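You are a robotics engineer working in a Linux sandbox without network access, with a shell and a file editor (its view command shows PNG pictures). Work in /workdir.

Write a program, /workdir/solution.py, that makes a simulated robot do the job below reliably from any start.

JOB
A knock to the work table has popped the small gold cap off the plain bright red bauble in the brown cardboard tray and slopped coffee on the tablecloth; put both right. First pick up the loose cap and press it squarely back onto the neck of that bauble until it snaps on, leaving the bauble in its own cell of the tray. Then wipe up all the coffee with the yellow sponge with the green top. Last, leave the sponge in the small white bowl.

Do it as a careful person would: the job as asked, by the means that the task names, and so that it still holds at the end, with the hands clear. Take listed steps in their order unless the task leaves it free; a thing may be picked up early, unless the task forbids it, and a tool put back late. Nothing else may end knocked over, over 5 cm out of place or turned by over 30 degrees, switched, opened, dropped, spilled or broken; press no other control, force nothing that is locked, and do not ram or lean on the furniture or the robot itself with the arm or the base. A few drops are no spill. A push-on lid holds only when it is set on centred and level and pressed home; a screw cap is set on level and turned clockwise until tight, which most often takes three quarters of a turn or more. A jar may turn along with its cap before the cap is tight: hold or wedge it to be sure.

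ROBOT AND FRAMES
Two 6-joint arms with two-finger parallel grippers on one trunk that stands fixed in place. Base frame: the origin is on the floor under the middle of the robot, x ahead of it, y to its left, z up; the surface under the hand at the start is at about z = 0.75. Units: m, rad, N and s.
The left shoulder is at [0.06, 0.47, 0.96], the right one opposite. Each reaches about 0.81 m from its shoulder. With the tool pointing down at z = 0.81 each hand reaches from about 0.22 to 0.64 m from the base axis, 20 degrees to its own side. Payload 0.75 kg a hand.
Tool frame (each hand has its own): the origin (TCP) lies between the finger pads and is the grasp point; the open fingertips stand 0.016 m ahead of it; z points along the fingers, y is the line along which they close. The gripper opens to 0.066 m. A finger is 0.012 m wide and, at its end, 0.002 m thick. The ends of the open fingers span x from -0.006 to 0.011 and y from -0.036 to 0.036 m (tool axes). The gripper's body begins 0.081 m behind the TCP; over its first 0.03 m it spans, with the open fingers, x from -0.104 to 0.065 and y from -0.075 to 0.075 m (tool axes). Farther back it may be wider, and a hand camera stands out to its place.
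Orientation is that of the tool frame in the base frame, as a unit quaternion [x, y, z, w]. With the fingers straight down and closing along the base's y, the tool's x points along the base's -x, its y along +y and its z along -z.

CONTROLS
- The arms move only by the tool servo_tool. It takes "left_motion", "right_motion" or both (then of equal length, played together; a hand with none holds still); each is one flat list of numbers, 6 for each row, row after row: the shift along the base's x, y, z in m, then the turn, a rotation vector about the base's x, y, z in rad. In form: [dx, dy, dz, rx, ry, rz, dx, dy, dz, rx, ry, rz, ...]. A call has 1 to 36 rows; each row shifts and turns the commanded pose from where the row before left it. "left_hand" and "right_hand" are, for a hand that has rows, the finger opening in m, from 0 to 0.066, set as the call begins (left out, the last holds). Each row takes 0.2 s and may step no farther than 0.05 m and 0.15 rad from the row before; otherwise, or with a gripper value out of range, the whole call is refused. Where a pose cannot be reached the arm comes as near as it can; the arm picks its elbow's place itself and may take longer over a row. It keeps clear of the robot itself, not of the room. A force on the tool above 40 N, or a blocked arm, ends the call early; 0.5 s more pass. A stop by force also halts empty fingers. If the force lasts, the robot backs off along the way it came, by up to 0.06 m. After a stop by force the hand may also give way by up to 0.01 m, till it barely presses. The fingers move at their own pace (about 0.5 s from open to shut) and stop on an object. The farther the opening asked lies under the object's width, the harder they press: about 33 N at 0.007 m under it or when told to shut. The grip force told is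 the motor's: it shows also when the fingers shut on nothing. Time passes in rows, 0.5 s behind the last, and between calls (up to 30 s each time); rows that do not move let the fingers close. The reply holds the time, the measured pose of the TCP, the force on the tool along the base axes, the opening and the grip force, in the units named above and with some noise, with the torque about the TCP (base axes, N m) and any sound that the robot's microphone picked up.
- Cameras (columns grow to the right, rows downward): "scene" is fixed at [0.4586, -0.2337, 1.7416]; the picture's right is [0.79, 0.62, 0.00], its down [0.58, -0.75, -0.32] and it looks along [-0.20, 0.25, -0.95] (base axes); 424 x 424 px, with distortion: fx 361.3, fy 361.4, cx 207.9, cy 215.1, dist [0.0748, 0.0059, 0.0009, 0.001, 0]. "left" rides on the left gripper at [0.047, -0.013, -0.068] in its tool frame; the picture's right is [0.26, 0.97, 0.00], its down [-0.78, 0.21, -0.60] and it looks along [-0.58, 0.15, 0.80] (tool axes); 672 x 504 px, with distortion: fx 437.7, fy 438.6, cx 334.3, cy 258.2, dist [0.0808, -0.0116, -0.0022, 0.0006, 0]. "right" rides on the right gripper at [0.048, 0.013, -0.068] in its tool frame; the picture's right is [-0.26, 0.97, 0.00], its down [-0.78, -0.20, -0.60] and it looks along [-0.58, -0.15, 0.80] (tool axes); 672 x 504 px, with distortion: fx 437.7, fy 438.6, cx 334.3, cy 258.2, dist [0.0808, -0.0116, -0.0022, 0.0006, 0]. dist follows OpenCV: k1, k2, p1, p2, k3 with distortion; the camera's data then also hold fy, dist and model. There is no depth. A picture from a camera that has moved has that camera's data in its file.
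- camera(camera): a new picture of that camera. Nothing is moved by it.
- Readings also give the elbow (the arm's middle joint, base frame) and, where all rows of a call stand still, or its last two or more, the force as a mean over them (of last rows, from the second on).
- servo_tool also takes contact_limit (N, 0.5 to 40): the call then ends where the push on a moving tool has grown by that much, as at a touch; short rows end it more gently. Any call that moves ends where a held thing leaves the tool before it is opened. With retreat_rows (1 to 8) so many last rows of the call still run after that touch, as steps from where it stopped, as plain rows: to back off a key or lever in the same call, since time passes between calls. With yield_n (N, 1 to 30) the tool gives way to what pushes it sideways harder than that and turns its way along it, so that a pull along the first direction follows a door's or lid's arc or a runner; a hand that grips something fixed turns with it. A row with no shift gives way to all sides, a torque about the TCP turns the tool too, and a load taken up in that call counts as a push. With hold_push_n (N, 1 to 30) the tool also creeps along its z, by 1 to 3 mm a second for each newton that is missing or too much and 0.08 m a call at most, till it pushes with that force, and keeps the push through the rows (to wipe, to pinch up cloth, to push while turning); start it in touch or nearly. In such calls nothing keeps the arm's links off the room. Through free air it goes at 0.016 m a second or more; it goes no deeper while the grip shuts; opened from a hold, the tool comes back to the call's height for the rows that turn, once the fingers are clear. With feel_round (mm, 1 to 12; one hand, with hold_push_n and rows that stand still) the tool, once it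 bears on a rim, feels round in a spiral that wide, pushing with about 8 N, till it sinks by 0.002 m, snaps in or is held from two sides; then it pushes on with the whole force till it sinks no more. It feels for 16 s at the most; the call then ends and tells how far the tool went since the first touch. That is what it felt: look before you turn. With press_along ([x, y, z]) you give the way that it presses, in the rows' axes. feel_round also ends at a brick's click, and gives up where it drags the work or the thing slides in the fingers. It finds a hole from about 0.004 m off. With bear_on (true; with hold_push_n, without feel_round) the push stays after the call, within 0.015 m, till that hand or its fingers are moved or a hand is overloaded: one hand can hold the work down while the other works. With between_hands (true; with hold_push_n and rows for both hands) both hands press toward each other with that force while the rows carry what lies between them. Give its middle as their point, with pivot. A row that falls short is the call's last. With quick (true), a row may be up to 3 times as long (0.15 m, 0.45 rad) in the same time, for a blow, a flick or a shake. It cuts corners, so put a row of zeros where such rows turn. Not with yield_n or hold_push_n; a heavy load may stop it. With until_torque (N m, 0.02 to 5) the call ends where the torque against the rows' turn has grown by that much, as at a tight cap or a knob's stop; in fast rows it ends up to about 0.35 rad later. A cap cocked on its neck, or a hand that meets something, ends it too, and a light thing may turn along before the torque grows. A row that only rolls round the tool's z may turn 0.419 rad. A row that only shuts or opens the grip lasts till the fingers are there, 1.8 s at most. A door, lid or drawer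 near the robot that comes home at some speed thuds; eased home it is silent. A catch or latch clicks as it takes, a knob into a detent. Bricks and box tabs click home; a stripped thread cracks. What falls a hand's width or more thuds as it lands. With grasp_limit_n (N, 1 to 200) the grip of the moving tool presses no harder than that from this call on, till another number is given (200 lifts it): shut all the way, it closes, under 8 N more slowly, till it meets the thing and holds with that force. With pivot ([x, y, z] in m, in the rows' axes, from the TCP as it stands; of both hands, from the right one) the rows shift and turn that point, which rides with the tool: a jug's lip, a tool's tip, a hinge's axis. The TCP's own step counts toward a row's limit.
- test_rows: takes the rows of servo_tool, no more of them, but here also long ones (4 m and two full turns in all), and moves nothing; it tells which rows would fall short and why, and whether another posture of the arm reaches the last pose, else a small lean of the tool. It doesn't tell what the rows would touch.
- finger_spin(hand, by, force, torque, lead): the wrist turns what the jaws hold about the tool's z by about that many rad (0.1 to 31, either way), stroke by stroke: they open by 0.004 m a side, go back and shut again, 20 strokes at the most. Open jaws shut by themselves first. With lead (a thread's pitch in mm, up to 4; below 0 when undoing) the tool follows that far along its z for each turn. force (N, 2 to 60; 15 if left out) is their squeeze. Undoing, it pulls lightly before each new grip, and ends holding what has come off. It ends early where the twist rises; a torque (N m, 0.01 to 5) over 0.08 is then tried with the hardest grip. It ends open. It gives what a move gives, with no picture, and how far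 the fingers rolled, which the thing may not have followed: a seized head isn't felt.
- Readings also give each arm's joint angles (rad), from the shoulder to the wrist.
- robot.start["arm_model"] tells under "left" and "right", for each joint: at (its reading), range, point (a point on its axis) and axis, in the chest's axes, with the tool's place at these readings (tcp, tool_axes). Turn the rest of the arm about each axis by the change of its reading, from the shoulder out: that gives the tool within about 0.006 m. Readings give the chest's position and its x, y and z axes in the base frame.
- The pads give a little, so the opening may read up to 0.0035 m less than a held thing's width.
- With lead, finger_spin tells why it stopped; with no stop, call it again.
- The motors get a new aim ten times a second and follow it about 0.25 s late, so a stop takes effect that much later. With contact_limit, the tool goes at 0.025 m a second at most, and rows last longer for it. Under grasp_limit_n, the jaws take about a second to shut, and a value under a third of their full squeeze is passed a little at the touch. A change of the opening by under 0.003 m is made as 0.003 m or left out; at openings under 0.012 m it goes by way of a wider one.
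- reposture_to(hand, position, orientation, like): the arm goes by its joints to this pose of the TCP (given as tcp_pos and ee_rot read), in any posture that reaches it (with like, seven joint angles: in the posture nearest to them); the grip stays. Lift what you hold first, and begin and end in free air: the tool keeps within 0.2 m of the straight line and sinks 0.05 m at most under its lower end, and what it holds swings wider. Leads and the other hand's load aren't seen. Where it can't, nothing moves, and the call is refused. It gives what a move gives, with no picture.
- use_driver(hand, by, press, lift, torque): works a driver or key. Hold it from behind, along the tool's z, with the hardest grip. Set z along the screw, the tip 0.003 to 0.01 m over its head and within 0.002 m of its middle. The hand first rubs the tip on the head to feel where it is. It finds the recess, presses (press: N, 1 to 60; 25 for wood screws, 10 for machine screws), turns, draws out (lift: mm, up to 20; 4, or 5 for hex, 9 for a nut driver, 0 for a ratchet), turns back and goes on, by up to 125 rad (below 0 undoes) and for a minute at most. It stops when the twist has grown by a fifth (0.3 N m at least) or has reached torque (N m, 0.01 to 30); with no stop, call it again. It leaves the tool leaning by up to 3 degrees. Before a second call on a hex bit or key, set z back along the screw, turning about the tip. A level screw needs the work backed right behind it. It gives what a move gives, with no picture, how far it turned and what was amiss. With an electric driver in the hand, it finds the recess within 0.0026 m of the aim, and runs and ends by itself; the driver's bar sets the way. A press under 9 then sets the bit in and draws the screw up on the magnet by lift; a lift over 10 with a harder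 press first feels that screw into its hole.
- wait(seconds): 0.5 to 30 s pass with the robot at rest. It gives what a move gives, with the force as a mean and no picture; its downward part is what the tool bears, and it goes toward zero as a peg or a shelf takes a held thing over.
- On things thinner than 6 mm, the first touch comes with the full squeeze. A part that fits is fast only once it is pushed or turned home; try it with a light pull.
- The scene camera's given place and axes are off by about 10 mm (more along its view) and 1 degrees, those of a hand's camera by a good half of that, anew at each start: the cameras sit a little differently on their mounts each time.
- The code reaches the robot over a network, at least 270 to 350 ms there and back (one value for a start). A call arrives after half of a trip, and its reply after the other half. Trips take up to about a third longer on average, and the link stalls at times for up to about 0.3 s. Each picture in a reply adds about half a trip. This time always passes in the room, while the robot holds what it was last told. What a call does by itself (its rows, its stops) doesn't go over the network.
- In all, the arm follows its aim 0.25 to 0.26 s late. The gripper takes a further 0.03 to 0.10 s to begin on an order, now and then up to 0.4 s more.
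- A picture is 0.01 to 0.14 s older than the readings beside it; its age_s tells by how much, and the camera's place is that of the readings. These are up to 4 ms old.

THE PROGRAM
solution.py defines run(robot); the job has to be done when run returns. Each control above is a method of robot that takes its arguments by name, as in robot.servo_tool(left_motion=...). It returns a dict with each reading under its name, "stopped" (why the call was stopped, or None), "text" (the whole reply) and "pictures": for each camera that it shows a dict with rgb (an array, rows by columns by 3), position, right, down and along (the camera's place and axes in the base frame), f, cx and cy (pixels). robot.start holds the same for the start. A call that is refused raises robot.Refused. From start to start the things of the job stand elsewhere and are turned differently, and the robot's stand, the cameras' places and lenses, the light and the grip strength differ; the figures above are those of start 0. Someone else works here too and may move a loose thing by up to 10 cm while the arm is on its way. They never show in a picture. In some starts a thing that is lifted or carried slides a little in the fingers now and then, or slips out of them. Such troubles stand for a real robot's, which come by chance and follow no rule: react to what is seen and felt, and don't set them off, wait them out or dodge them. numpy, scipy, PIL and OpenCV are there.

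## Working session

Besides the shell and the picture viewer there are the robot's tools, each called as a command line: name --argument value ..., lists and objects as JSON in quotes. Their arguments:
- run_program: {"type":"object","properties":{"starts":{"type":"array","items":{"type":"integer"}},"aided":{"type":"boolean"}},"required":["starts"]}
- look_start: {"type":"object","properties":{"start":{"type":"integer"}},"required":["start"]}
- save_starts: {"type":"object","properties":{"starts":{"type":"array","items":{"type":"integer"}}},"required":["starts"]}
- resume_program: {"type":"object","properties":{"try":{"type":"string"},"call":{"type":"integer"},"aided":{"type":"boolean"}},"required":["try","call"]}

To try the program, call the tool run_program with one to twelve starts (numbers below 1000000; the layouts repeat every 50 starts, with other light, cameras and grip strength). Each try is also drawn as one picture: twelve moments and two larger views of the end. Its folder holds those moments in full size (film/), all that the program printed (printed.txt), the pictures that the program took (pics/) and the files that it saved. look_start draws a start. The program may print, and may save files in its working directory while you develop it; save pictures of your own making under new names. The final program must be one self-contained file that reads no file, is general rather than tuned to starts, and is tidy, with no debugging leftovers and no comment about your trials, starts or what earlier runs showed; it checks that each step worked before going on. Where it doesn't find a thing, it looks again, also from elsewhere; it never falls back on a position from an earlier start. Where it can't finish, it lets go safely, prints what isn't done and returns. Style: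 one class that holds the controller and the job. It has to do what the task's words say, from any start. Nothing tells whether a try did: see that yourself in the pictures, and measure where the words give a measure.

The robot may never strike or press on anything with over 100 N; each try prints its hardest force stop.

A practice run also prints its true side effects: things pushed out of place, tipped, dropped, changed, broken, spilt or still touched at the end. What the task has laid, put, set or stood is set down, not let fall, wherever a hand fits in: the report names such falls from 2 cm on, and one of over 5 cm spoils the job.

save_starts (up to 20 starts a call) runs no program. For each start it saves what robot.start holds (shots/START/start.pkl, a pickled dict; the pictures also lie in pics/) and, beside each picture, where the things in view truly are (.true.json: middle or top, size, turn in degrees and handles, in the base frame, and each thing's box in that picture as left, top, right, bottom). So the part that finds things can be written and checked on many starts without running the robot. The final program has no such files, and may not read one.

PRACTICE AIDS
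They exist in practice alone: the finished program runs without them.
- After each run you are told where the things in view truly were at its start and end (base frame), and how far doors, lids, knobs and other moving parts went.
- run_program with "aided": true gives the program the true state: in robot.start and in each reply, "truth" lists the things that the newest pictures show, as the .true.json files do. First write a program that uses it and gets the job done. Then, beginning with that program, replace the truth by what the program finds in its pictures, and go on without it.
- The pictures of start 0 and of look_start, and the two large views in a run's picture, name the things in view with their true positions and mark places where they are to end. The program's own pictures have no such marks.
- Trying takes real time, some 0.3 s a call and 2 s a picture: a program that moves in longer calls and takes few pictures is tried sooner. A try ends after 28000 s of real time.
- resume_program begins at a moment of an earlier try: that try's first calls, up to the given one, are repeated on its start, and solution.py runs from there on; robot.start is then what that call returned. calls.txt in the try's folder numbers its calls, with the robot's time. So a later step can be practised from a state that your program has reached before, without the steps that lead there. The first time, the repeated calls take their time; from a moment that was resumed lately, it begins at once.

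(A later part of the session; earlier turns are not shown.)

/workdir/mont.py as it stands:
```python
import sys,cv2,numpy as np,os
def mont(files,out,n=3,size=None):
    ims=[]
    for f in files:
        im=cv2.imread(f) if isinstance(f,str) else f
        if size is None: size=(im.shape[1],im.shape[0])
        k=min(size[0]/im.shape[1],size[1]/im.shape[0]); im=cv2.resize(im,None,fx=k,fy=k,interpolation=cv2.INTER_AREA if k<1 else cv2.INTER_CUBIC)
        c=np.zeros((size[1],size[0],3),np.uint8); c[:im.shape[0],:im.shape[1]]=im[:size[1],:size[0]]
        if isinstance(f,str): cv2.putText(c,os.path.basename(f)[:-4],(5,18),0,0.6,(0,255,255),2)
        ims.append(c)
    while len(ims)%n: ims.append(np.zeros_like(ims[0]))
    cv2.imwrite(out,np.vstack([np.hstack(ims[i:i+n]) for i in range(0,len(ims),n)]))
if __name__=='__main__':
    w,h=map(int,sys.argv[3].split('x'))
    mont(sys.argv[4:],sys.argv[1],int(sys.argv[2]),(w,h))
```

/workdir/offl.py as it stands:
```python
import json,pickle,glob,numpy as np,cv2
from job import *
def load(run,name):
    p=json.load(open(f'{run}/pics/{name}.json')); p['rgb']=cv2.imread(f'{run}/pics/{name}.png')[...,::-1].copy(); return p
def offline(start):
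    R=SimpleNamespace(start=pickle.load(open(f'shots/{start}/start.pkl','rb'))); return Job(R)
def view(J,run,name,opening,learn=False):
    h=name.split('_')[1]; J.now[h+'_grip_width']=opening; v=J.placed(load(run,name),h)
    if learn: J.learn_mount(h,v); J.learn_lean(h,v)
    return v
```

```bash
cd /workdir && ls runs | tail -15 && for s in 433 437 440; do d=runs/121_start$s; echo "== $d"; ls $d; cat $d/printed.txt; wc -l $d/calls.txt; done; cat crop.py; cat t_end.py
```

```text
120_start405
120_start421
120_start427
121_start430
121_start431
121_start432
121_start433
121_start434
121_start435
121_start436
121_start437
121_start438
121_start439
121_start440
121_start441
== runs/121_start433
calls.txt
film
film.png
pics
printed.txt
solution.py
Done: cap on, coffee wiped up, sponge in the bowl.
350 runs/121_start433/calls.txt
== runs/121_start437
calls.txt
film
film.png
pics
printed.txt
solution.py
Done: cap on, coffee wiped up, sponge in the bowl.
259 runs/121_start437/calls.txt
== runs/121_start440
calls.txt
film
film.png
pics
printed.txt
solution.py
Done: cap on, coffee wiped up, sponge in the bowl.
177 runs/121_start440/calls.txt
import sys,cv2,os,numpy as np
from mont import mont
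# crop.py dir cols WxH x0,y0,x1,y1 names...
d=sys.argv[1]; w,h=map(int,sys.argv[3].split('x')); x0,y0,x1,y1=map(int,sys.argv[4].split(','))
ims=[]
for n in sys.argv[5:]:
    im=cv2.imread(f'{d}/pics/{n}.png')[y0:y1,x0:x1]; k=min(w/im.shape[1],h/im.shape[0]); im=cv2.resize(im,None,fx=k,fy=k,interpolation=cv2.INTER_CUBIC)
    cv2.putText(im,n,(4,16),0,.55,(0,255,255),2); ims.append(im)
mont(ims,'tmp/a.png',int(sys.argv[2]),(w,h))
from offl import *
import os,sys
from mont import mont
J=offline(0); ims=[]; caps=[]
for d in sorted(glob.glob(f'runs/{sys.argv[1]}_*')):
    names=sorted(os.path.basename(f)[:-4] for f in glob.glob(d+'/pics/*_scene.png'))
    row=[]
    for n in (names[1],names[-1]):
        v=J.placed(load(d,n),'scene')
        p=J.plan(v,TABLE_Z,0.002,(0.40,-0.03),(0.22,0.44))
        im=np.uint8(np.clip(np.dstack([p.blue,p.green,p.red])*255,0,255))*p.seen[...,None]
        im=np.ascontiguousarray(im[::-1,::-1]); cv2.putText(im,d[-3:]+' '+n[:3],(4,14),0,.5,(0,0,255),2); row.append(im)
    ims+=row
mont(ims,'tmp/a.png',4,(440,220))
```

```bash
cd /workdir && cat src/40_cap.py
```

```text
    # -------------------------------------------------------------- the cap

    def cap_bauble(self):
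        self.look_round("left")
        axis = None
        for _ in range(16):
            if axis is None:
                self.snapped = False
                held = self.fetch_cap()
                if held is None or not self.set_cap_on(held):
                    continue
            elif self.snapped or axis[2] < np.cos(0.3):
                self.set_upright(axis)
            else:
                self.press_from_above(axis)
            axis = self.cap_on_neck()
            if self.snapped and (axis is None or axis[2] >= np.cos(0.18)):
                return
        if not self.snapped:
            raise RuntimeError("the cap did not snap on")

    def look_round(self, hand):
        """Find bauble and cap; the camera's place is learnt at the cap, for the fingers hardly show above the tray."""
        self.ball = self.locate(hand, self.spot_bauble, "red bauble")[1].centre
        self.arms[hand].mount_views.clear()
        self.cap = self.locate(hand, self.spot_cap, "cap")[1].centre

    def fetch_cap(self):
        """Make the bauble ready, and bring the cap to its side of the tray; gives how the cap is held, or None."""
        hand = "left"
        self.grip(hand, OPEN)
        self.come_over_ball(None)
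        self.right_bare_neck()
        fix = self.arms[hand].fix
        held = self.take_cap(hand)
        if held is not None:
            self.arms[hand].fix = fix
            self.travel(hand, self.way_round(self.pose(hand)[0], self.ball))
        return held

    def take_cap(self, hand):
        """Pick the cap off the cloth; gives the middle of its foot in the tool frame, from the fingertips."""
        self.grip(hand, OPEN)
        self.arms[hand].mount_views.clear()
        view, patch = self.locate(hand, self.spot_cap, "cap", self.cap)
        self.cap = None
        foot = self.cap_on_cloth(view, patch.centre * [1, 1, 0] + TABLE_Z * UP, 0.03)
        if foot is None:
            return None
        hemmed_in = self.is_hemmed_in(view, foot)
        self.move(hand, foot + 0.04 * UP, DOWNWARD, **{hand + "_hand": 0.04})
        view = self.look(hand)
        self.learn_mount(hand, view)
        foot = self.cap_on_cloth(view, foot, 0.015)
        if foot is None:
            return None
        lie = self.find_lie(view, foot + 0.008 * UP)
        if lie and lie.tilt:
            if hemmed_in:
                raise RuntimeError("the cap has tipped over where the fingers have no room")
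            self.cap = self.right_cap(hand, lie)
            return None
        foot = self.feel_cloth(hand, foot, DOWNWARD)
        foot = self.cap_on_cloth(self.look(hand), foot, 0.008)
        if foot is None:
            return None
        self.settle(hand, foot + 0.002 * UP, DOWNWARD, 0.001, 6)
        self.grip(hand, 0, 200)
        if not self.has_cap(hand):
            self.grip(hand, 0.04)
            return None
        self.arms[hand].laden = True
        tip, axes = self.pose(hand)
        return axes.T @ (foot + 0.001 * UP - tip) * [1, 0, 1]

    def feel_cloth(self, hand, place, axes):
        """Touch the cloth with the fingers astride a place, and lift them; gives the place at the height felt."""
        self.settle(hand, place + 0.025 * UP, axes, 0.003, 4)
        self.move(hand, place + 0.008 * UP, axes)
        self.touch(hand, NOWHERE, place[2])
        place = np.r_[place[:2], self.pose(hand)[0][2]]
        self.dip(hand, NOWHERE, place[2] + 0.006)
        self.move(hand, place + 0.010 * UP, axes)
        return place

    def right_cap(self, hand, lie):
        """Pinch a tipped cap lightly, so that it can swivel, and roll it onto its foot; gives its new place."""
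        way, hinge = lie.way, np.cross(UP, lie.way)
        axes = self.facing(way * np.sign(way @ self.outreach(hand, lie.centre)))
        place = self.feel_cloth(hand, np.r_[lie.centre[:2], TABLE_Z], axes)
        lie = self.find_lie(self.look(hand), place + 0.008 * UP) or lie
        pivot = np.r_[lie.centre[:2], place[2] + 0.009] - 0.001 * way

        def rocked(lean, drag, sink):
            leaning = self.turn(lean * hinge) @ axes
            return pivot - drag * way - sink * UP + 0.003 * leaning[:, 2], leaning

        self.settle(hand, *rocked(0.25, 0, 0), 0.001, 4)
        self.grip(hand, 0, 12)
        for stage in ((0.25, 0.005, 0.003), (0.25, 0.008, 0.003), (0, 0.012, 0.003), (-0.25, 0.016, 0.003),
                      (-0.25, 0.016, 0.006)):
            self.move(hand, *rocked(*stage), 0.004, learn=False)
        self.press(hand, NOWHERE)
        self.let_go(hand, 0.04)
        self.move(hand, self.pose(hand)[0] + 0.04 * UP, axes)
        return place - 0.016 * way

    def cap_on_cloth(self, view, foot, leeway):
        sight = self.find_cap(view, foot + 0.004 * UP, leeway)
        return None if sight is None else view.eye + sight * (foot[2] + 0.004 - view.eye[2]) / sight[2] - 0.004 * UP

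    def has_cap(self, hand):
        return 0.012 < self.opening(hand) < 0.0175

    def see_ball(self, held=None):
        """Look at the bauble from where the hand is and note its middle; None if it doesn't show."""
        view = self.look("left")
        view.hidden = self.finger_mask(view) | (held is not None and self.cap_mask(view, held))
        fits = [fit for leeway in (0, 0.008, 0.015) if (fit := self.find_ball(view, self.ball, leeway, view.hidden))]
        if not fits:
            return None
        self.ball = max(fits, key=lambda fit: fit.share).centre
        return view

    def come_over_ball(self, held):
        view, patch = self.locate("left", self.spot_bauble, "red bauble", self.ball)
        self.ball = patch.centre
        self.move("left", self.ball + 0.09 * UP, DOWNWARD)
        view = self.look("left")
        hidden = self.finger_mask(view) | (held is not None and self.cap_mask(view, held))
        self.learn_lean("left", view)
        ball = self.find_ball(view, self.ball, 0.02, hidden)
        if ball:
            self.ball = ball.centre

    def set_cap_on(self, held):
        """Try the cap on the neck with light touches till it sinks, press it, and let go.

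        If the cap has moved in the fingers or the neck leans, the cap goes back on the cloth; that gives False.
        """
        hand, axis, axes, lost, first, deep = "left", UP, DOWNWARD, False, None, 0.0025
        for _ in range(12):
            if lost and self.has_cap(hand):
                self.come_over_ball(held)
            lost = True
            if not self.has_cap(hand):
                break
            self.move(hand, self.ball + NECK_RISE * axis + [0.006, 0, 0.040] - axes @ held, axes)
            view = self.see_ball(held)
            neck = view and self.find_neck(view, self.ball, view.hidden)
            if not neck:
                continue
            first = first or view
            if not self.sits_as_before(view, first) or (view is not first and neck.axis[2] < np.cos(0.07)):
                break
            axis, axes = neck.axis, self.swing(UP, UP + neck.axis) @ DOWNWARD
            self.move(hand, self.ball + NECK_RISE * axis + [0.001, -0.0007, 0.005] - axes @ held, axes)
            view = self.see_ball(held)
            seen = view and self.find_held(view, held, AHEAD)
            if seen is None:
                continue
            held, mouth, lost = seen, self.ball + NECK_RISE * axis + next(self.aims), False
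            self.line_up(held, mouth, axes)
            depth = self.touch_neck(held, mouth, deep)
            if depth > deep and self.has_cap(hand):
                self.push_home(held, mouth - (deep + 0.003) * UP)
                return True
            deep = min(deep, max(depth + 0.0023, 0.001))
            self.dip(hand, held, mouth[2] + 0.005)
            if depth < -0.0016:
                break
        if not self.has_cap(hand):
            self.let_go(hand, 0.03)
            return True
        self.cap = self.set_down(hand, self.ball - 0.1 * AHEAD)
        return False

    def push_home(self, held, limit):
        """Press the cap that has sunk onto the neck, no deeper than a limit, and let go.

        A bauble that has slid from under the cap leans and would roll over when freed, so it is first turned up.
        """
        hand = "left"
        for _ in range(3):
            for force in (6, 10, 13):
                if self.snapped or self.sunk(held, limit) > 0 or not self.press(hand, force * UP):
                    break
            self.press(hand, NOWHERE)
            axis = self.unit(self.point(hand, held)[0] - self.ball) if self.see_ball(held) else UP
            if axis[2] > np.cos(0.16):
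                break
            self.turn_up(axis)
        self.let_go(hand, 0.03)

    def right_bare_neck(self):
        """The cap hardly takes on a leaning neck, so the empty fingers set it upright."""
        for height in (0.075, 0.07, 0.085, 0.075):
            self.travel("left", self.ball + height * UP + 0.006 * AHEAD)
            view = self.see_ball()
            neck = view and self.find_neck(view, self.ball, view.hidden)
            if neck and neck.axis[2] > np.cos(0.05):
                return
            if neck:
                self.set_upright(neck.axis)

    def touch_neck(self, held, mouth, deep):
        """Lower the cap with a few newtons, and once more where it is nearly deep; gives how far it sank."""
        if not self.has_cap("left"):
            return -np.inf
        self.touch("left", held, mouth[2])
        if -0.0012 < self.sunk(held, mouth) - deep < 0.0002:
            self.touch("left", held, mouth[2] - 0.002)
        return self.sunk(held, mouth)

    def sunk(self, held, mouth):
        return mouth[2] - self.point("left", held)[0][2]

    def line_up(self, held, mouth, axes):
        """Nudge the base joint and the wrist till a dip of the shoulder would land the cap on the mouth."""
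        for _ in range(8):
            angles = self.joints("left")
            foot, jacobian = self.point("left", held)
            slant = jacobian[:, 1] / jacobian[2, 1]
            landing = (jacobian - np.outer(slant, jacobian[2]))[:2, [0, 4]]
            change = np.zeros(6)
            change[[0, 4]] = np.linalg.solve(landing, (mouth - foot + slant * (foot - mouth)[2])[:2])
            size = np.abs(change) * np.linalg.norm(jacobian, axis=0)
            if size.max() > 0.003 or not 0.0015 < (foot - mouth)[2] < 0.008:
                self.move("left", mouth + 0.004 * slant - axes @ held, axes)
            elif size.max() > 0.0003:
                change[size <= 0.0003] = 0
                self.steer("left", [angles + change / 2, angles + change])
            else:
                break

    def along(self, axis):
        """The left tool's axes, tipped so that the fingers point down a leaning axis, as far as there is room."""
        lean, axes = self.turn_of(self.swing(UP, axis)), self.pose("left")[1]
        return self.turn(self.unit(lean) * min(np.linalg.norm(lean), 0.38)) @ self.swing(-axes[:, 2], UP) @ axes

    def cap_on_neck(self):
        """The way from the bauble's middle to the cap on it; None if the neck is bare.

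        The hand turns crosswise, so that its fingers face the flat sides of the cap's loop.
        """
        axis, axes = None, CROSSWISE
        self.travel("left", self.ball + 0.08 * UP, self.along(UP))
        self.move("left", self.ball + 0.09 * UP, axes)
        self.learn_lean("left", self.look("left"))
        for height in (0.07, 0.075, 0.09):
            self.travel("left", self.ball - height * axes[:, 2], axes)
            view = self.see_ball()
            crown = view and self.find_crown(view, self.ball, view.hidden)
            if crown:
                axis, before, axes = crown.axis, axes, self.along(crown.axis)
                if axes[:, 2] @ before[:, 2] > np.cos(0.12):
                    break
        return axis

    def press_from_above(self, axis):
        """Straddle the cap's loop, so that the fingertips bear on its shoulders, and push it home."""
        hand, axes = "left", self.along(axis)
        top = self.ball + (NECK_RISE - 0.0035 + CAP_HEIGHT) * axis
        for _ in range(4):
            self.move(hand, top + 0.015 * axis, axes, left_hand=0.024)
            self.line_up(NOWHERE, top - 0.0005 * axes[:, 0], axes)
            for _ in range(3):
                if self.sunk(NOWHERE, top) < -0.002:
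                    self.dip(hand, NOWHERE, top[2] + 0.0012, learn=True)
            if self.grip(hand, 0.008) < 0.012:
                self.dip(hand, NOWHERE, top[2] - 0.002, rest=False)
                through_foot = self.unit(top - self.ball + BALL_RADIUS * UP)
                for force in (8, 13, 17, 21, 25):
                    strayed = np.linalg.norm(self.pose(hand)[0] - top) > 0.005
                    if self.snapped or strayed or not self.press(hand, force * through_foot):
                        break
                self.press(hand, NOWHERE)
                self.dip(hand, NOWHERE, self.pose(hand)[0][2] + 0.002)
                self.grip(hand, 0.024)
                return
            top += max(0.0007 - self.sunk(NOWHERE, top), 0) * axis
            self.grip(hand, 0.024)

    def set_upright(self, axis):
        """Take a leaning bauble by its cap or its neck, and turn it about its middle.

        The fingers close across a lean that is too steep to follow, lest they lever a loose cap off.
        They ease off in stages, for a sudden release can flick it away.
        """
        hand = "left"
        if axis[2] < np.cos(0.4):
            self.move(hand, self.ball + 0.08 * UP, self.facing(axis * np.sign(axis @ self.outreach(hand, self.ball))))
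        hold, axes = self.ball + (NECK_RISE - 0.0025) * axis, self.along(axis)
        self.move(hand, hold - 0.02 * axes[:, 2], axes, left_hand=0.026)
        self.settle(hand, hold, axes, 0.0015)
        if self.grip(hand, 0, 15) > 0.008:
            self.turn_up(axis)
            self.grip(hand, self.grip(hand, 0, 3) + 0.003)
        self.grip(hand, 0.026, 15)

    def turn_up(self, axis):
        """Turn the left hand about the bauble's middle till a leaning axis points up, and relax."""
        tip, axes = self.pose("left")
        turns = self.turn(np.outer(np.linspace(0.1, 1, 10), self.turn_of(self.swing(axis, UP))))
        self.follow("left", [(self.ball + turn @ (tip - self.ball) - 0.001 * UP, turn @ axes) for turn in turns])
        self.press("left", NOWHERE)
```

```bash
cd /workdir && cmp solution.py final_v9.py && echo same; cut -c1-130 runs/121_start437/calls.txt | awk 'NR<=5' ; ls runs/121_start437/pics/*.png | xargs -n1 basename | tr '\n' ' '; echo; ls runs/121_start433/pics/*.png | xargs -n1 basename | tr '\n' ' '
```

```text
same
1 4.5 s servo_tool
2 9.1 s servo_tool
3 9.4 s camera
4 14.2 s servo_tool
5 14.5 s camera
000_left.png 000_right.png 000_scene.png 004_scene.png 006_left.png 009_scene.png 012_left.png 016_left.png 018_left.png 021_left.png 025_left.png 027_left.png 035_left.png 042_left.png 045_left.png 051_left.png 054_left.png 060_left.png 072_left.png 074_left.png 077_left.png 080_left.png 083_left.png 090_left.png 097_left.png 100_left.png 108_left.png 110_left.png 125_left.png 135_left.png 138_left.png 140_left.png 151_left.png 155_left.png 157_left.png 164_left.png 172_left.png 174_left.png 188_left.png 193_left.png 195_left.png 198_scene.png 200_right.png 202_scene.png 204_scene.png 206_right.png 209_right.png 214_right.png 216_right.png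 218_right.png 222_right.png 227_right.png 229_scene.png 230_scene.png 232_scene.png 234_right.png 236_right.png 238_right.png 242_right.png 246_right.png 252_right.png 253_right.png 255_right.png 259_right.png 261_right.png 265_right.png 274_right.png 277_scene.png 278_right.png 279_scene.png 282_right.png 283_right.png 287_right.png 296_right.png 298_right.png 300_scene.png 
000_left.png 000_right.png 000_scene.png 004_scene.png 006_left.png 009_scene.png 012_left.png 016_left.png 018_left.png 021_left.png 025_left.png 027_left.png 035_left.png 042_left.png 045_left.png 053_left.png 055_left.png 067_left.png 070_left.png 080_left.png 082_left.png 088_left.png 091_left.png 100_left.png 103_left.png 117_left.png 119_left.png 133_left.png 136_left.png 144_left.png 146_left.png 152_left.png 154_left.png 168_left.png 170_left.png 178_left.png 180_left.png 195_left.png 197_left.png 199_left.png 203_left.png 205_left.png 211_left.png 217_left.png 219_left.png 228_left.png 230_left.png 241_left.png 243_left.png 251_left.png 253_left.png 259_left.png 264_left.png 266_left.png 269_scene.png 271_right.png 273_scene.png 275_scene.png 277_right.png 280_right.png 283_right.png 285_scene.png 286_scene.png 288_scene.png 290_right.png 292_right.png 294_right.png 297_right.png 300_right.png 301_right.png 304_right.png 307_right.png 310_right.png 311_right.png 313_right.png 317_right.png 320_right.png 327_right.png 328_right.png 330_right.png 334_right.png 337_right.png 338_right.png 340_right.png 345_right.png 348_right.png 349_right.png 351_right.png 354_right.png 356_right.png 360_right.png 370_right.png 372_scene.png 373_right.png 374_scene.png 379_right.png 380_right.png 384_right.png 393_right.png 395_right.png 397_scene.png 
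```

View /workdir/runs/121_start437/film.png

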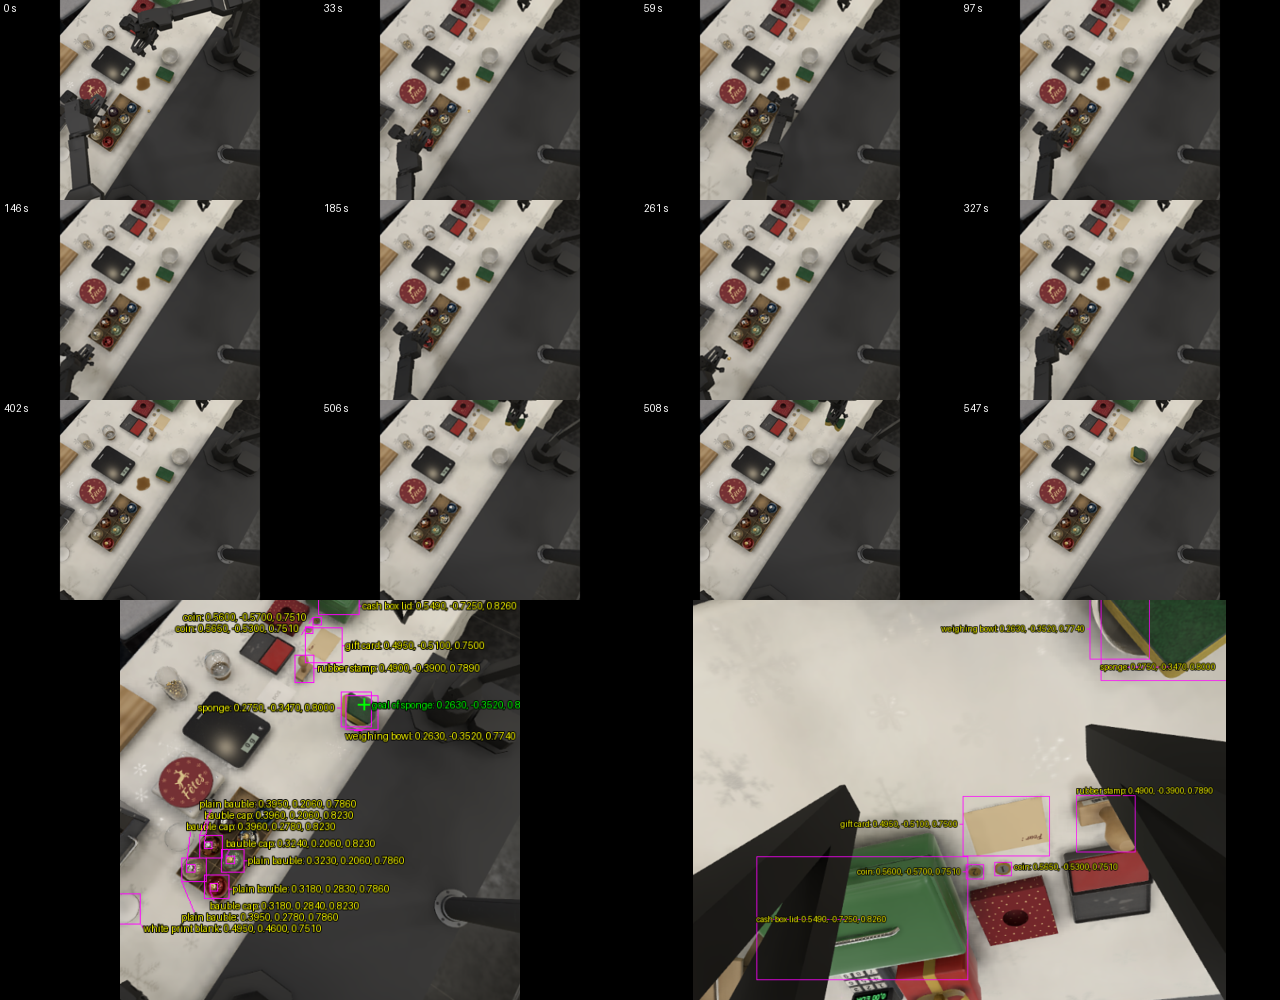

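```bash
cd /workdir && python crop.py runs/121_start437 4 320x320 150,20,330,200 198_scene 229_scene 230_scene 232_scene 277_scene 279_scene 300_scene && cp tmp/a.png tmp/c437.png && python crop.py runs/121_start437 4 336x252 0,0,672,504 234_right 236_right 238_right 252_right 255_right 259_right 265_right 274_right 278_right 282_right 287_right 298_right && cp tmp/a.png tmp/d437.png
```

```text
(no output)
```

View /workdir/tmp/c437.png

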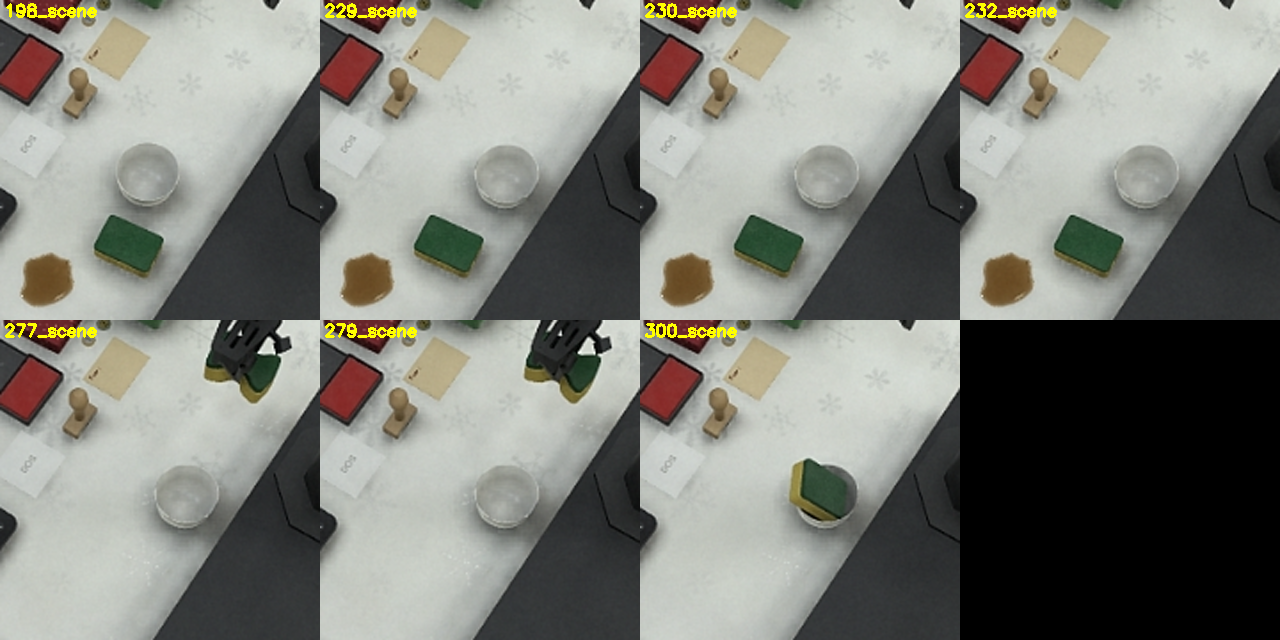

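View /workdir/tmp/d437.png

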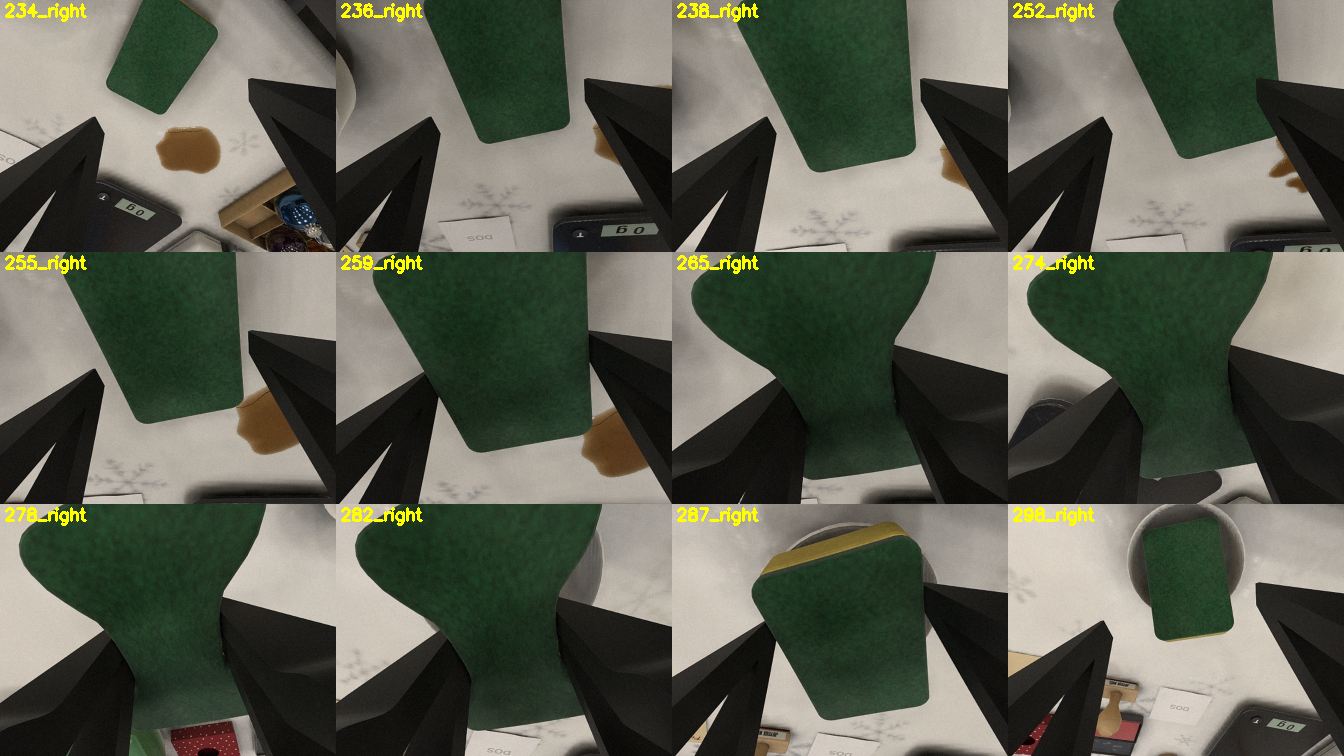

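View /workdir/runs/121_start433/film.png

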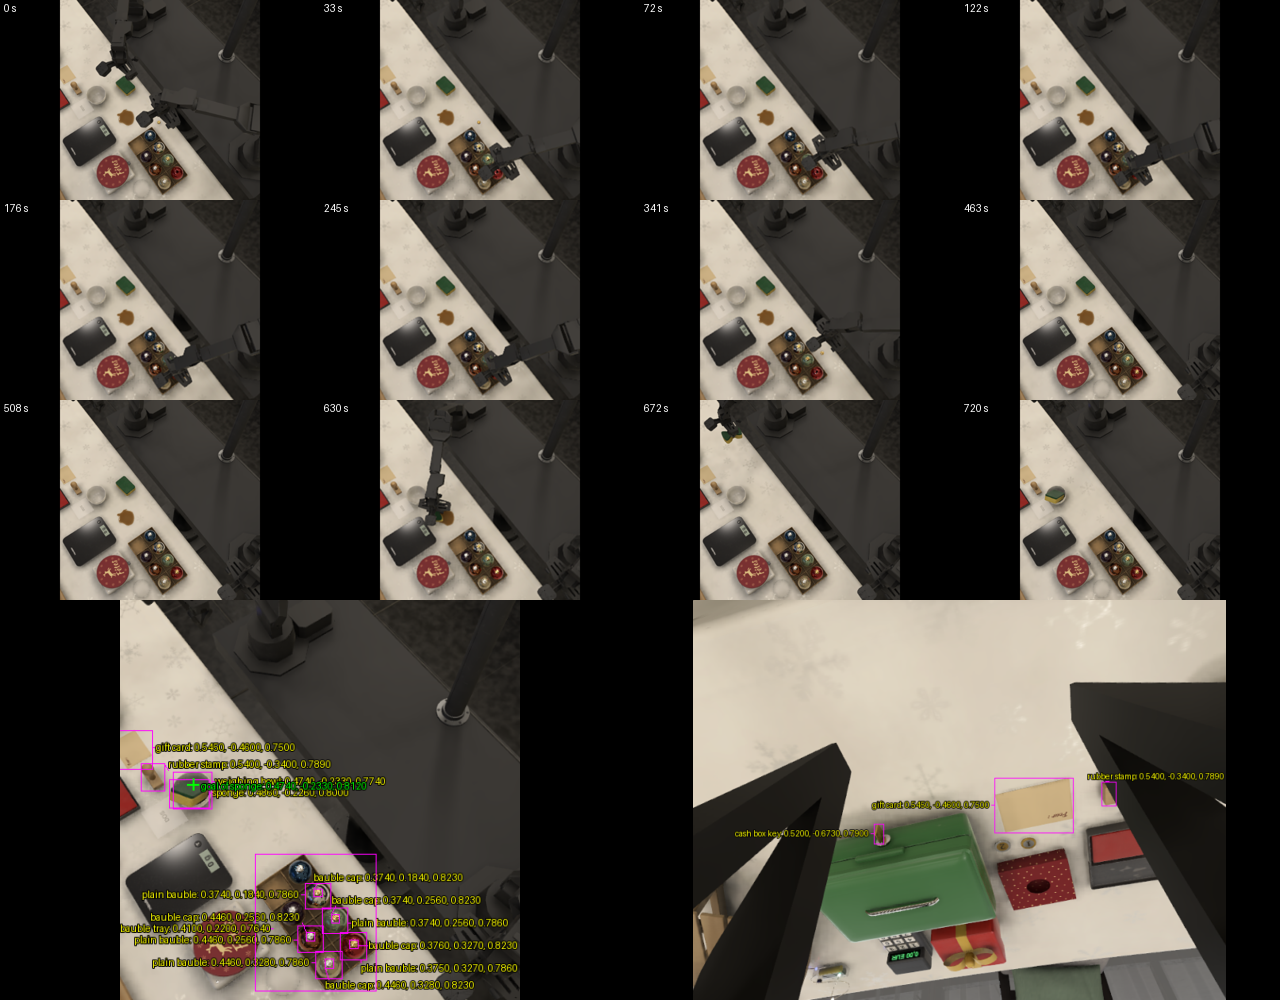

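```bash
cd /workdir && python crop.py runs/121_start437 4 336x252 0,0,672,504 200_right 206_right 209_right 214_right 216_right 218_right 222_right 227_right && cp tmp/a.png tmp/d437.png && python crop.py runs/121_start433 6 224x168 0,0,672,504 $(ls runs/121_start433/pics/*_left.png | xargs -n1 basename | sed 's/.png//' | tail -n +2) && cp tmp/a.png tmp/c433.png; python - <<'E'
import json,glob,os
for n in ['200','206','209','214','216','218','222','227']:
    j=json.load(open(f'/workdir/runs/121_start437/pics/{n}_right.json')); print(n,j.get('position'))
E
```

```text
200 [0.2877, -0.1478, 0.9772]
206 [0.2379, -0.3439, 0.9823]
209 [0.2623, -0.3382, 0.9061]
214 [0.2734, -0.3309, 0.8963]
216 [0.2308, -0.3577, 0.9873]
218 [0.1856, -0.3863, 0.986]
222 [0.2198, -0.3643, 0.906]
227 [0.2193, -0.365, 0.9091]
```

View /workdir/tmp/d437.png

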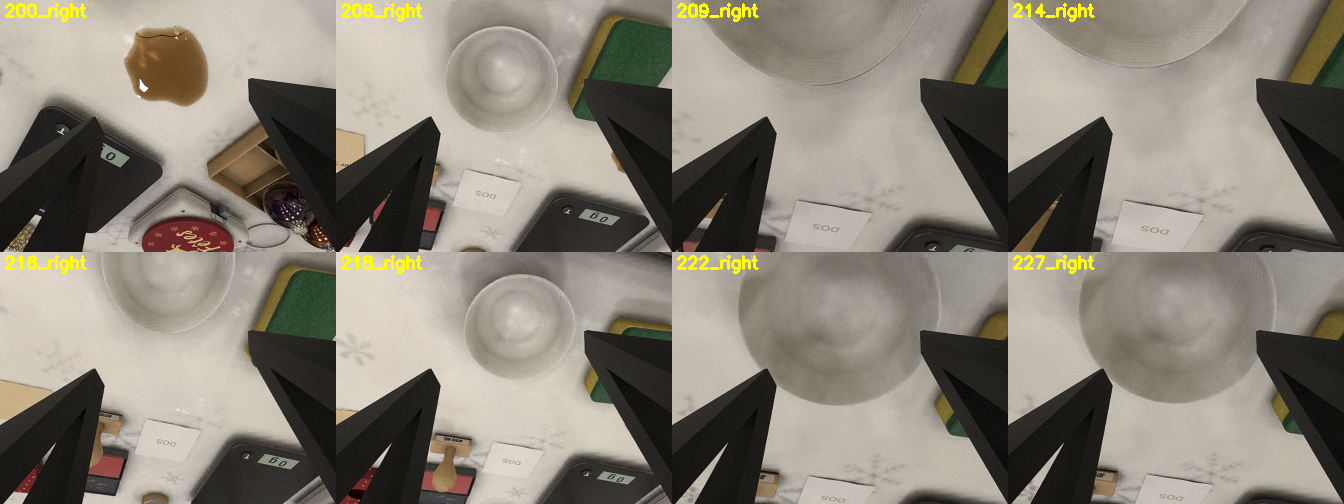

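View /workdir/tmp/c433.png

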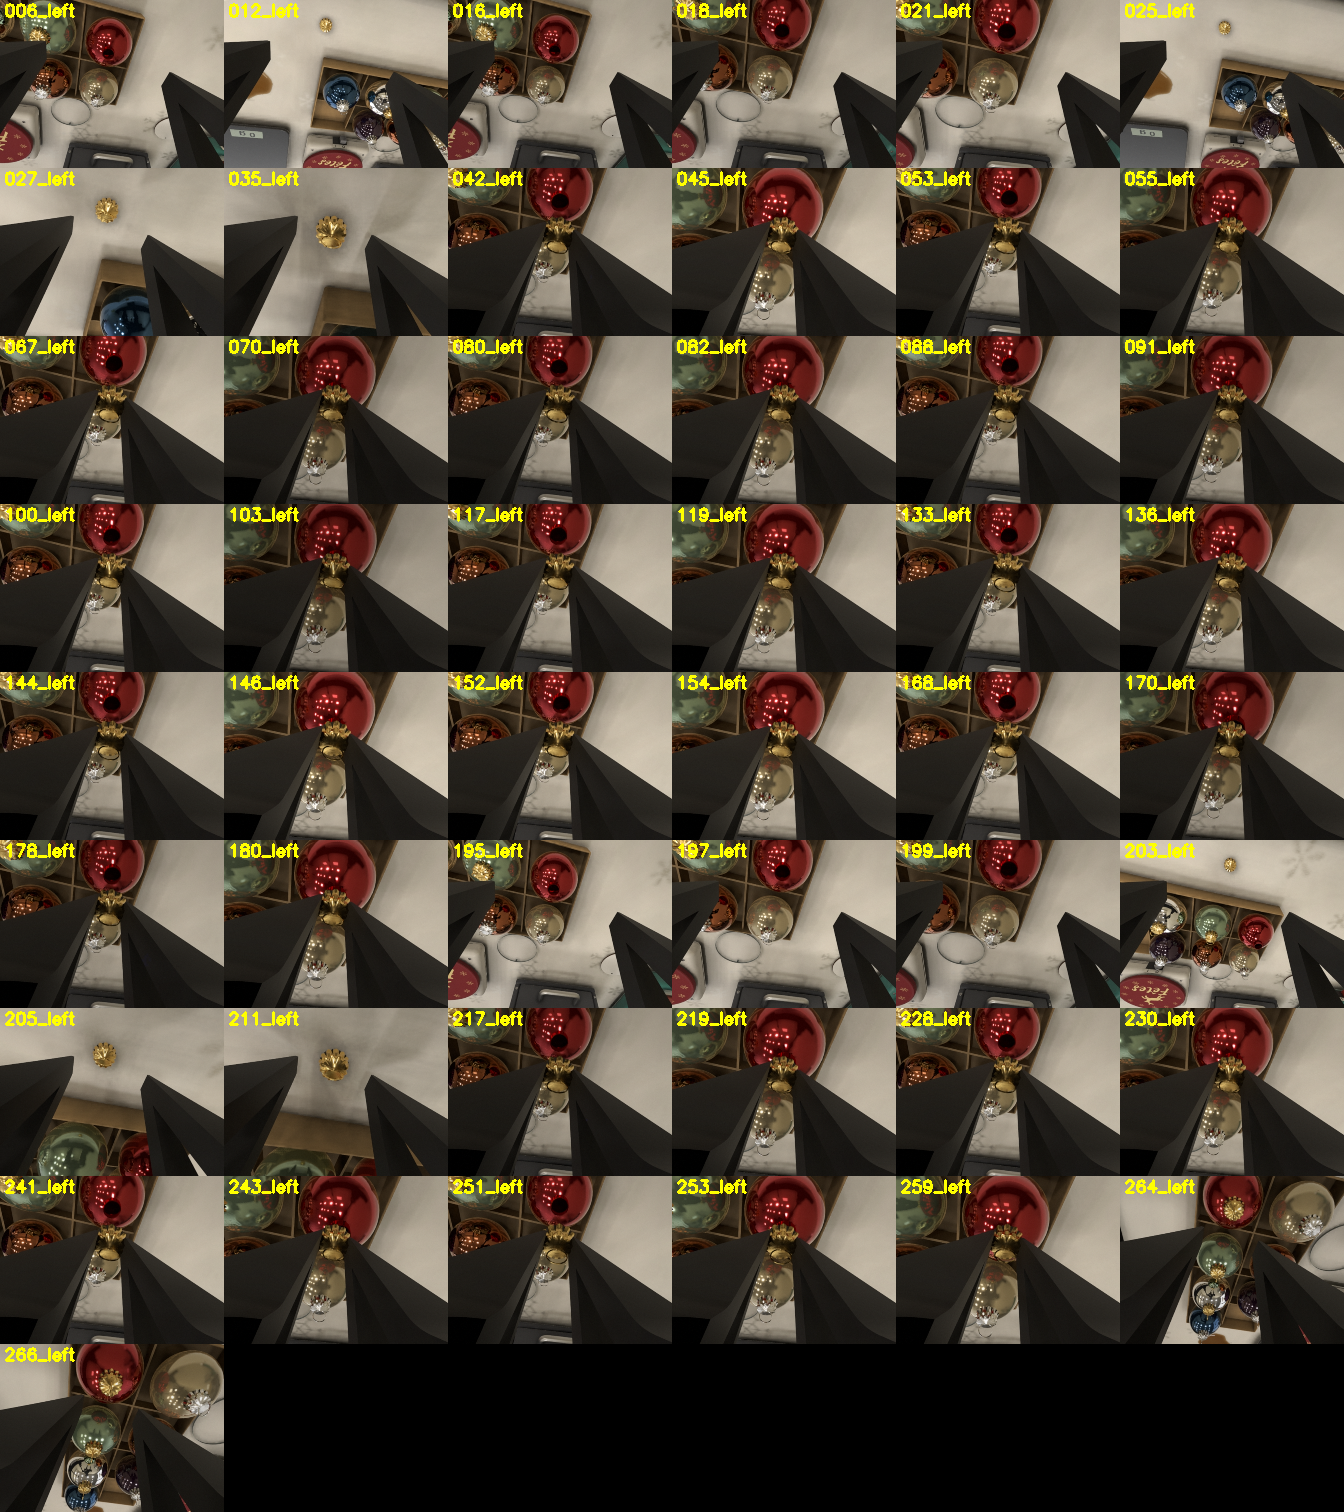

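```bash
cd /workdir && cp -r src src_v9 && cat build.sh && cat main.py && cat devbase.py devall.py devx_bowl.py && cat src/00_head.py src/05_init.py
```

```text
#!/bin/bash
cd /workdir; cat src/*.py > job.py; if [ -n "$1" ]; then cat job.py $1 > solution.py; fi


def run(robot):
    Job(robot).run()

import pickle
np.set_printoptions(linewidth=200,suppress=True,precision=1)
class Dev(Job):
    def __init__(s,robot):
        s.views=[]; s.file=open('log.txt','w')
        for h in ('left','right'):
            if h not in robot.start.setdefault('pictures',{}): robot.start['pictures'][h]=robot.camera(camera=h)['pictures'][h]
        super().__init__(robot)
    def say(s,*a): print('t%.0f'%s.now['time_s'],*a,file=s.file,flush=True)
    def sound(s):
        return ' '.join(l for l in s.now['text'].split('\n') if not l.startswith(('left_','right_','chest','time_s','stops so far')) and 'joints allow' not in l)
    def send(s,hand,aims,**k):
        r=super().send(hand,aims,**k)
        s.say('   .',hand[0],s.pose(hand)[0]*1e3,'F',np.array(s.now[hand+'_force']),'w %.1f g %.0f'%(s.opening(hand)*1e3,s.now[hand+'_grip_force']),'q',np.round(np.array(s.now[hand+'_joint angles'])[JOINTS]*57.3).astype(int),s.sound(),s.now['stopped'] or '')
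        if s.sound(): s.say('!!',s.sound()[:150])
        return r
    def look(s,c):
        r=s.robot.camera(camera=c); s.last_truth=r.get('truth'); v=s.placed(r['pictures'][c],c); v.truth=s.last_truth; s.views.append((c,s.now['time_s'],v))
        T=s.last_truth or []
        near=[(t['name'][:8],t['centre'],t.get('tilt'),t.get('yaw')) for t in T if t['name']=='sponge' or 'cap' in t['name'] and t['centre'][2]<.8 or 'baub' in t['name'] and s.ball is not None and np.linalg.norm(np.array(t['centre'])-s.ball)<.055]
        s.say('  look',len(s.views)-1,c,near[:3] if c!='scene' else ''); return v
    def dump(s):
        for c,t,v in s.views: v.__dict__.pop('hidden',None)
        pickle.dump(s.views,open('views.pkl','wb'))
def brief(x):
    if isinstance(x,np.ndarray): return str(x*1e3) if x.size<4 else '.'
    if isinstance(x,(float,np.floating)): return '%.4g'%x
    if isinstance(x,(list,tuple)): return '('+' '.join(map(brief,x[:4]))+')'
    if isinstance(x,SimpleNamespace): return 'view' if hasattr(x,'rgb') else '{'+' '.join(k+'='+brief(v) for k,v in vars(x).items() if k in('centre','score','share','axis','way','doubt','length','width','up','tilt','cost'))+'}'
    return getattr(x,'__name__',str(x))
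def traced(name,before=False):
    f=getattr(Job,name)
    def g(s,*a,**k):
        if before: s.say('>',name,brief(a))
        r=f(s,*a,**k)
        if not before or r is not None: s.say(name,brief(r))
        return r
    g.__name__=name; setattr(Dev,name,g)
for n in 'spot_cap spot_bauble spot_sponge spot_coffee spot_bowl find_vertical find_neck find_held sits_as_before cap_on_neck cap_on_cloth dents straddle spot_stains find_rim scene_shift has_sponge find_sponge rim_beneath clings cap_pose'.split():
    if hasattr(Job,n): traced(n)
for n in 'push_home take_cap right_cap right_bare_neck set_upright set_down set_cap_on press_from_above press locate take_sponge wipe put_sponge carry_to_bowl tuck_in nudge bowl_is_filled leave_sponge'.split():
    if hasattr(Job,n): traced(n,True)
def _touch(s,held,mouth,deep):
    r=Job.touch_neck(s,held,mouth,deep); off=s.point('left',held)[0]-mouth
    s.say('TOUCH',r>deep,'off',off*1e3,'aim',(mouth-s.ball)*1e3,'held',held*1e3,'F',np.array(s.now['left_force'])); return r
Dev.touch_neck=_touch
def _put(s,hand,*a):
    send=s.send
    def spy(h,aims,**k):
        r=send(h,aims,**k); T=[]
        for c in (h,'scene'):
            s.look(c); T+=s.last_truth or []
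        D={t['name'][-6:]:(np.array(t['centre'])*1e3).round().astype(int).tolist() for t in T if 'bowl' in t['name'] or t['name']=='sponge'}
        s.say('PUT tip',s.pose(h)[0]*1e3,D); return r
    s.say('> put_sponge',s.bowl.centre*1e3)
    if 'truth' in s.robot.start: s.send=spy
    Job.put_sponge(s,hand,*a); s.__dict__.pop('send',None)
Dev.put_sponge=_put
def _see(s,held=None):
    v=Job.see_ball(s,held); s.say('see_ball',v is not None,s.ball*1e3,'' if held is None else 'off %s'%((s.ball-s.point('left',held)[0])*1e3)); return v
Dev.see_ball=_see
import traceback
def run(robot):
    J=Dev(robot)
    try: drive(J,robot)
    except Exception as e: J.say('CRASH',traceback.format_exc()); print('CRASH',repr(e))
    finally: J.dump()

MODES={'late': 0.2842, 'offset': 0.2324, 'never': 0.2709}
def drive(J,robot):
    x=robot.start['pictures']['left']['position'][0]; mode=min(MODES,key=lambda m:abs(MODES[m]-x)); print('mode',mode)
    spot=J.spot_bowl; state={'blind':mode=='never','found':0}
    def spot_bowl(view): return [] if state['blind'] and not hasattr(view,'tcp') else spot(view)
    J.spot_bowl=spot_bowl
    shift=J.scene_shift
    def scene_shift(patches,place):
        if place[2]>.78 and not state['found']:
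            state['found']=1
            if mode!='never': state['blind']=True; patches=[]
            if mode=='offset': J.shift=NOWHERE
        r=shift(patches,place); print('shift',np.round(r*1e3)); return r
    J.scene_shift=scene_shift
    wipe=J.wipe
    def wipe2(*a): state['blind']=mode=='never'; return wipe(*a)
    J.wipe=wipe2
    down=J.set_down
    def set_down(*a):
        r=down(*a); print('set down at',np.round(r,3),'bowl',np.round(J.bowl.centre,3)); return r
    J.set_down=set_down
    J.cap_bauble=lambda: None
    J.run()
"""Cap the red bauble, wipe up the coffee and leave the sponge in the bowl."""
from itertools import chain, cycle, product
from types import SimpleNamespace

import cv2
import numpy as np
from scipy.ndimage import binary_closing, binary_fill_holes, gaussian_filter, map_coordinates
from scipy.optimize import least_squares
from scipy.spatial import cKDTree
from scipy.spatial.transform import Rotation

UP = np.array([0.0, 0.0, 1.0])
AHEAD = np.array([1.0, 0.0, 0.0])
NOWHERE = np.zeros(3)
DOWNWARD = np.diag([-1.0, 1.0, -1.0])
CROSSWISE = np.array([[0.0, 1.0, 0.0], [1.0, 0.0, 0.0], [0.0, 0.0, -1.0]])
JOINTS = [0, 1, 3, 4, 5, 6]
TABLE_Z = 0.75

# The fingers in the tool frame; y counts outward from a pad's face.
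TIP = np.array([0.0036, 0.0, 0.016])
FINGER_EDGES = (
    ((0.0095, 0.0042, 0.0110), (0.0142, 0.0142, -0.0120)),
    ((0.0072, -0.0001, 0.0160), (0.0000, -0.0001, 0.0160)),
    ((-0.0020, 0.0001, 0.0140), (-0.0129, 0.0031, -0.0160)),
)
PLAY = np.array([0.003, 0.015, 0.009, 0.003, 0.005, 0.003])
STIFFNESS = np.array([120.0, 200.0, 260.0, 40.0, 37.0, 40.0])
OPEN = 0.066
REACH = 0.59
LEAST_REACH = {"left": 0.31, "right": 0.22}
WRIST = 0.2
STRETCH = 0.6
TRAVEL_Z = 0.88
OUTLOOKS = ((0.28, 0.45), (0.28, 0.3), (0.4, 0.3), (0.4, 0.15), (0.28, 0.15), (0.28, 0.0), (0.4, 0.0))

CAP_RADIUS = 0.008
CAP_HEIGHT = 0.0085
CAP_TILTS = (0.0, 0.9, 2.06)
PETAL_RADIUS = 0.009
PETAL_DROP = 0.003
BALL_RADIUS = 0.030
BALL_Z = 0.784
NECK_RISE = 0.035
CROWN_RISE = 0.033
NECK_RADIUS = 0.0066
BORE_RADIUS = 0.00615
AIMS = 0.0001 * np.array([(-11, 2, 0), (-11, 3, 0), (-7, 2, 0), (-11, 2, 0), (-15, 3, 0), (-11, 6, 0), (-11, -1, 0),
                          (1, 2, 0), (-22, 2, 0), (-4, 11, 0), (-17, -7, 0), (-4, -7, 0), (-17, 11, 0)])
SPONGE = (0.093, 0.0632, 0.032)
SPONGE_CORNER = 0.008
SPONGE_HOLD = 0.008
SQUEEZE = 0.030
OVERHANG = 0.024
BOWL_RADIUS = 0.050
BOWL_HEIGHT = 0.049
BOWL_LEEWAY = 0.066


class Job:
    """The controller of both arms and the steps of the job."""

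    def __init__(self, robot):
        self.robot = robot
        self.now = dict(robot.start)
        self.arms = {hand: self.make_arm(hand) for hand in ("left", "right")}
        self.ball = None
        self.cap = None
        self.aims = cycle(AIMS)
        self.table = None
        self.shift = NOWHERE
        self.bowl = None
        self.is_top = self.is_green
        self.sponge_handled = False
        self.snapped = False

    def run(self):
        steps = {"the cap is not on the bauble": self.cap_bauble,
                 "the coffee is not all wiped up": self.wipe_up,
                 "the sponge is not in the bowl": self.stow_sponge,
                 "the hands are not clear": self.clear_hands}
        undone = []
        for failure, step in steps.items():
            try:
                step()
            except (RuntimeError, ValueError, cv2.error, self.robot.Refused) as trouble:
                undone.append(f"{failure} ({trouble})")
        print("Not done: " + "; ".join(undone) if undone else "Done: cap on, coffee wiped up, sponge in the bowl.")

    def clear_hands(self):
        """Set down on bare cloth whatever is still held, and stand aside."""
        for hand, arm in self.arms.items():
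            if arm.laden:
                self.lose_aim(hand)
                self.set_down(hand, self.pose(hand)[0])
            self.stand_aside(hand)

    def make_arm(self, hand):
        start = self.robot.start
        model, chest = start["arm_model"][hand], np.array(start["chest position"])
        position, axes = self.reading(hand)
        view = self.as_view(start["pictures"][hand])
        mount = (axes.T @ view.axes, (view.eye - position) @ axes)
        return SimpleNamespace(
            zero=np.array(model["at"])[JOINTS], points=np.array(model["point"])[JOINTS] + chest,
            hinges=self.unit(np.array(model["axis"])[JOINTS]), tcp=np.array(model["tcp"]) + chest,
            tool=Rotation.from_matrix(np.array(model["tool_axes"]).T).as_matrix(),
            aim=(position, axes), lag=np.c_[np.zeros(6), PLAY],
            doubt=np.tile(np.diag([0.008, 0.002]) ** 2, (6, 1, 1)),
            given_mount=mount, mount=mount, mount_views=[], fix=np.eye(3), laden=False)
```

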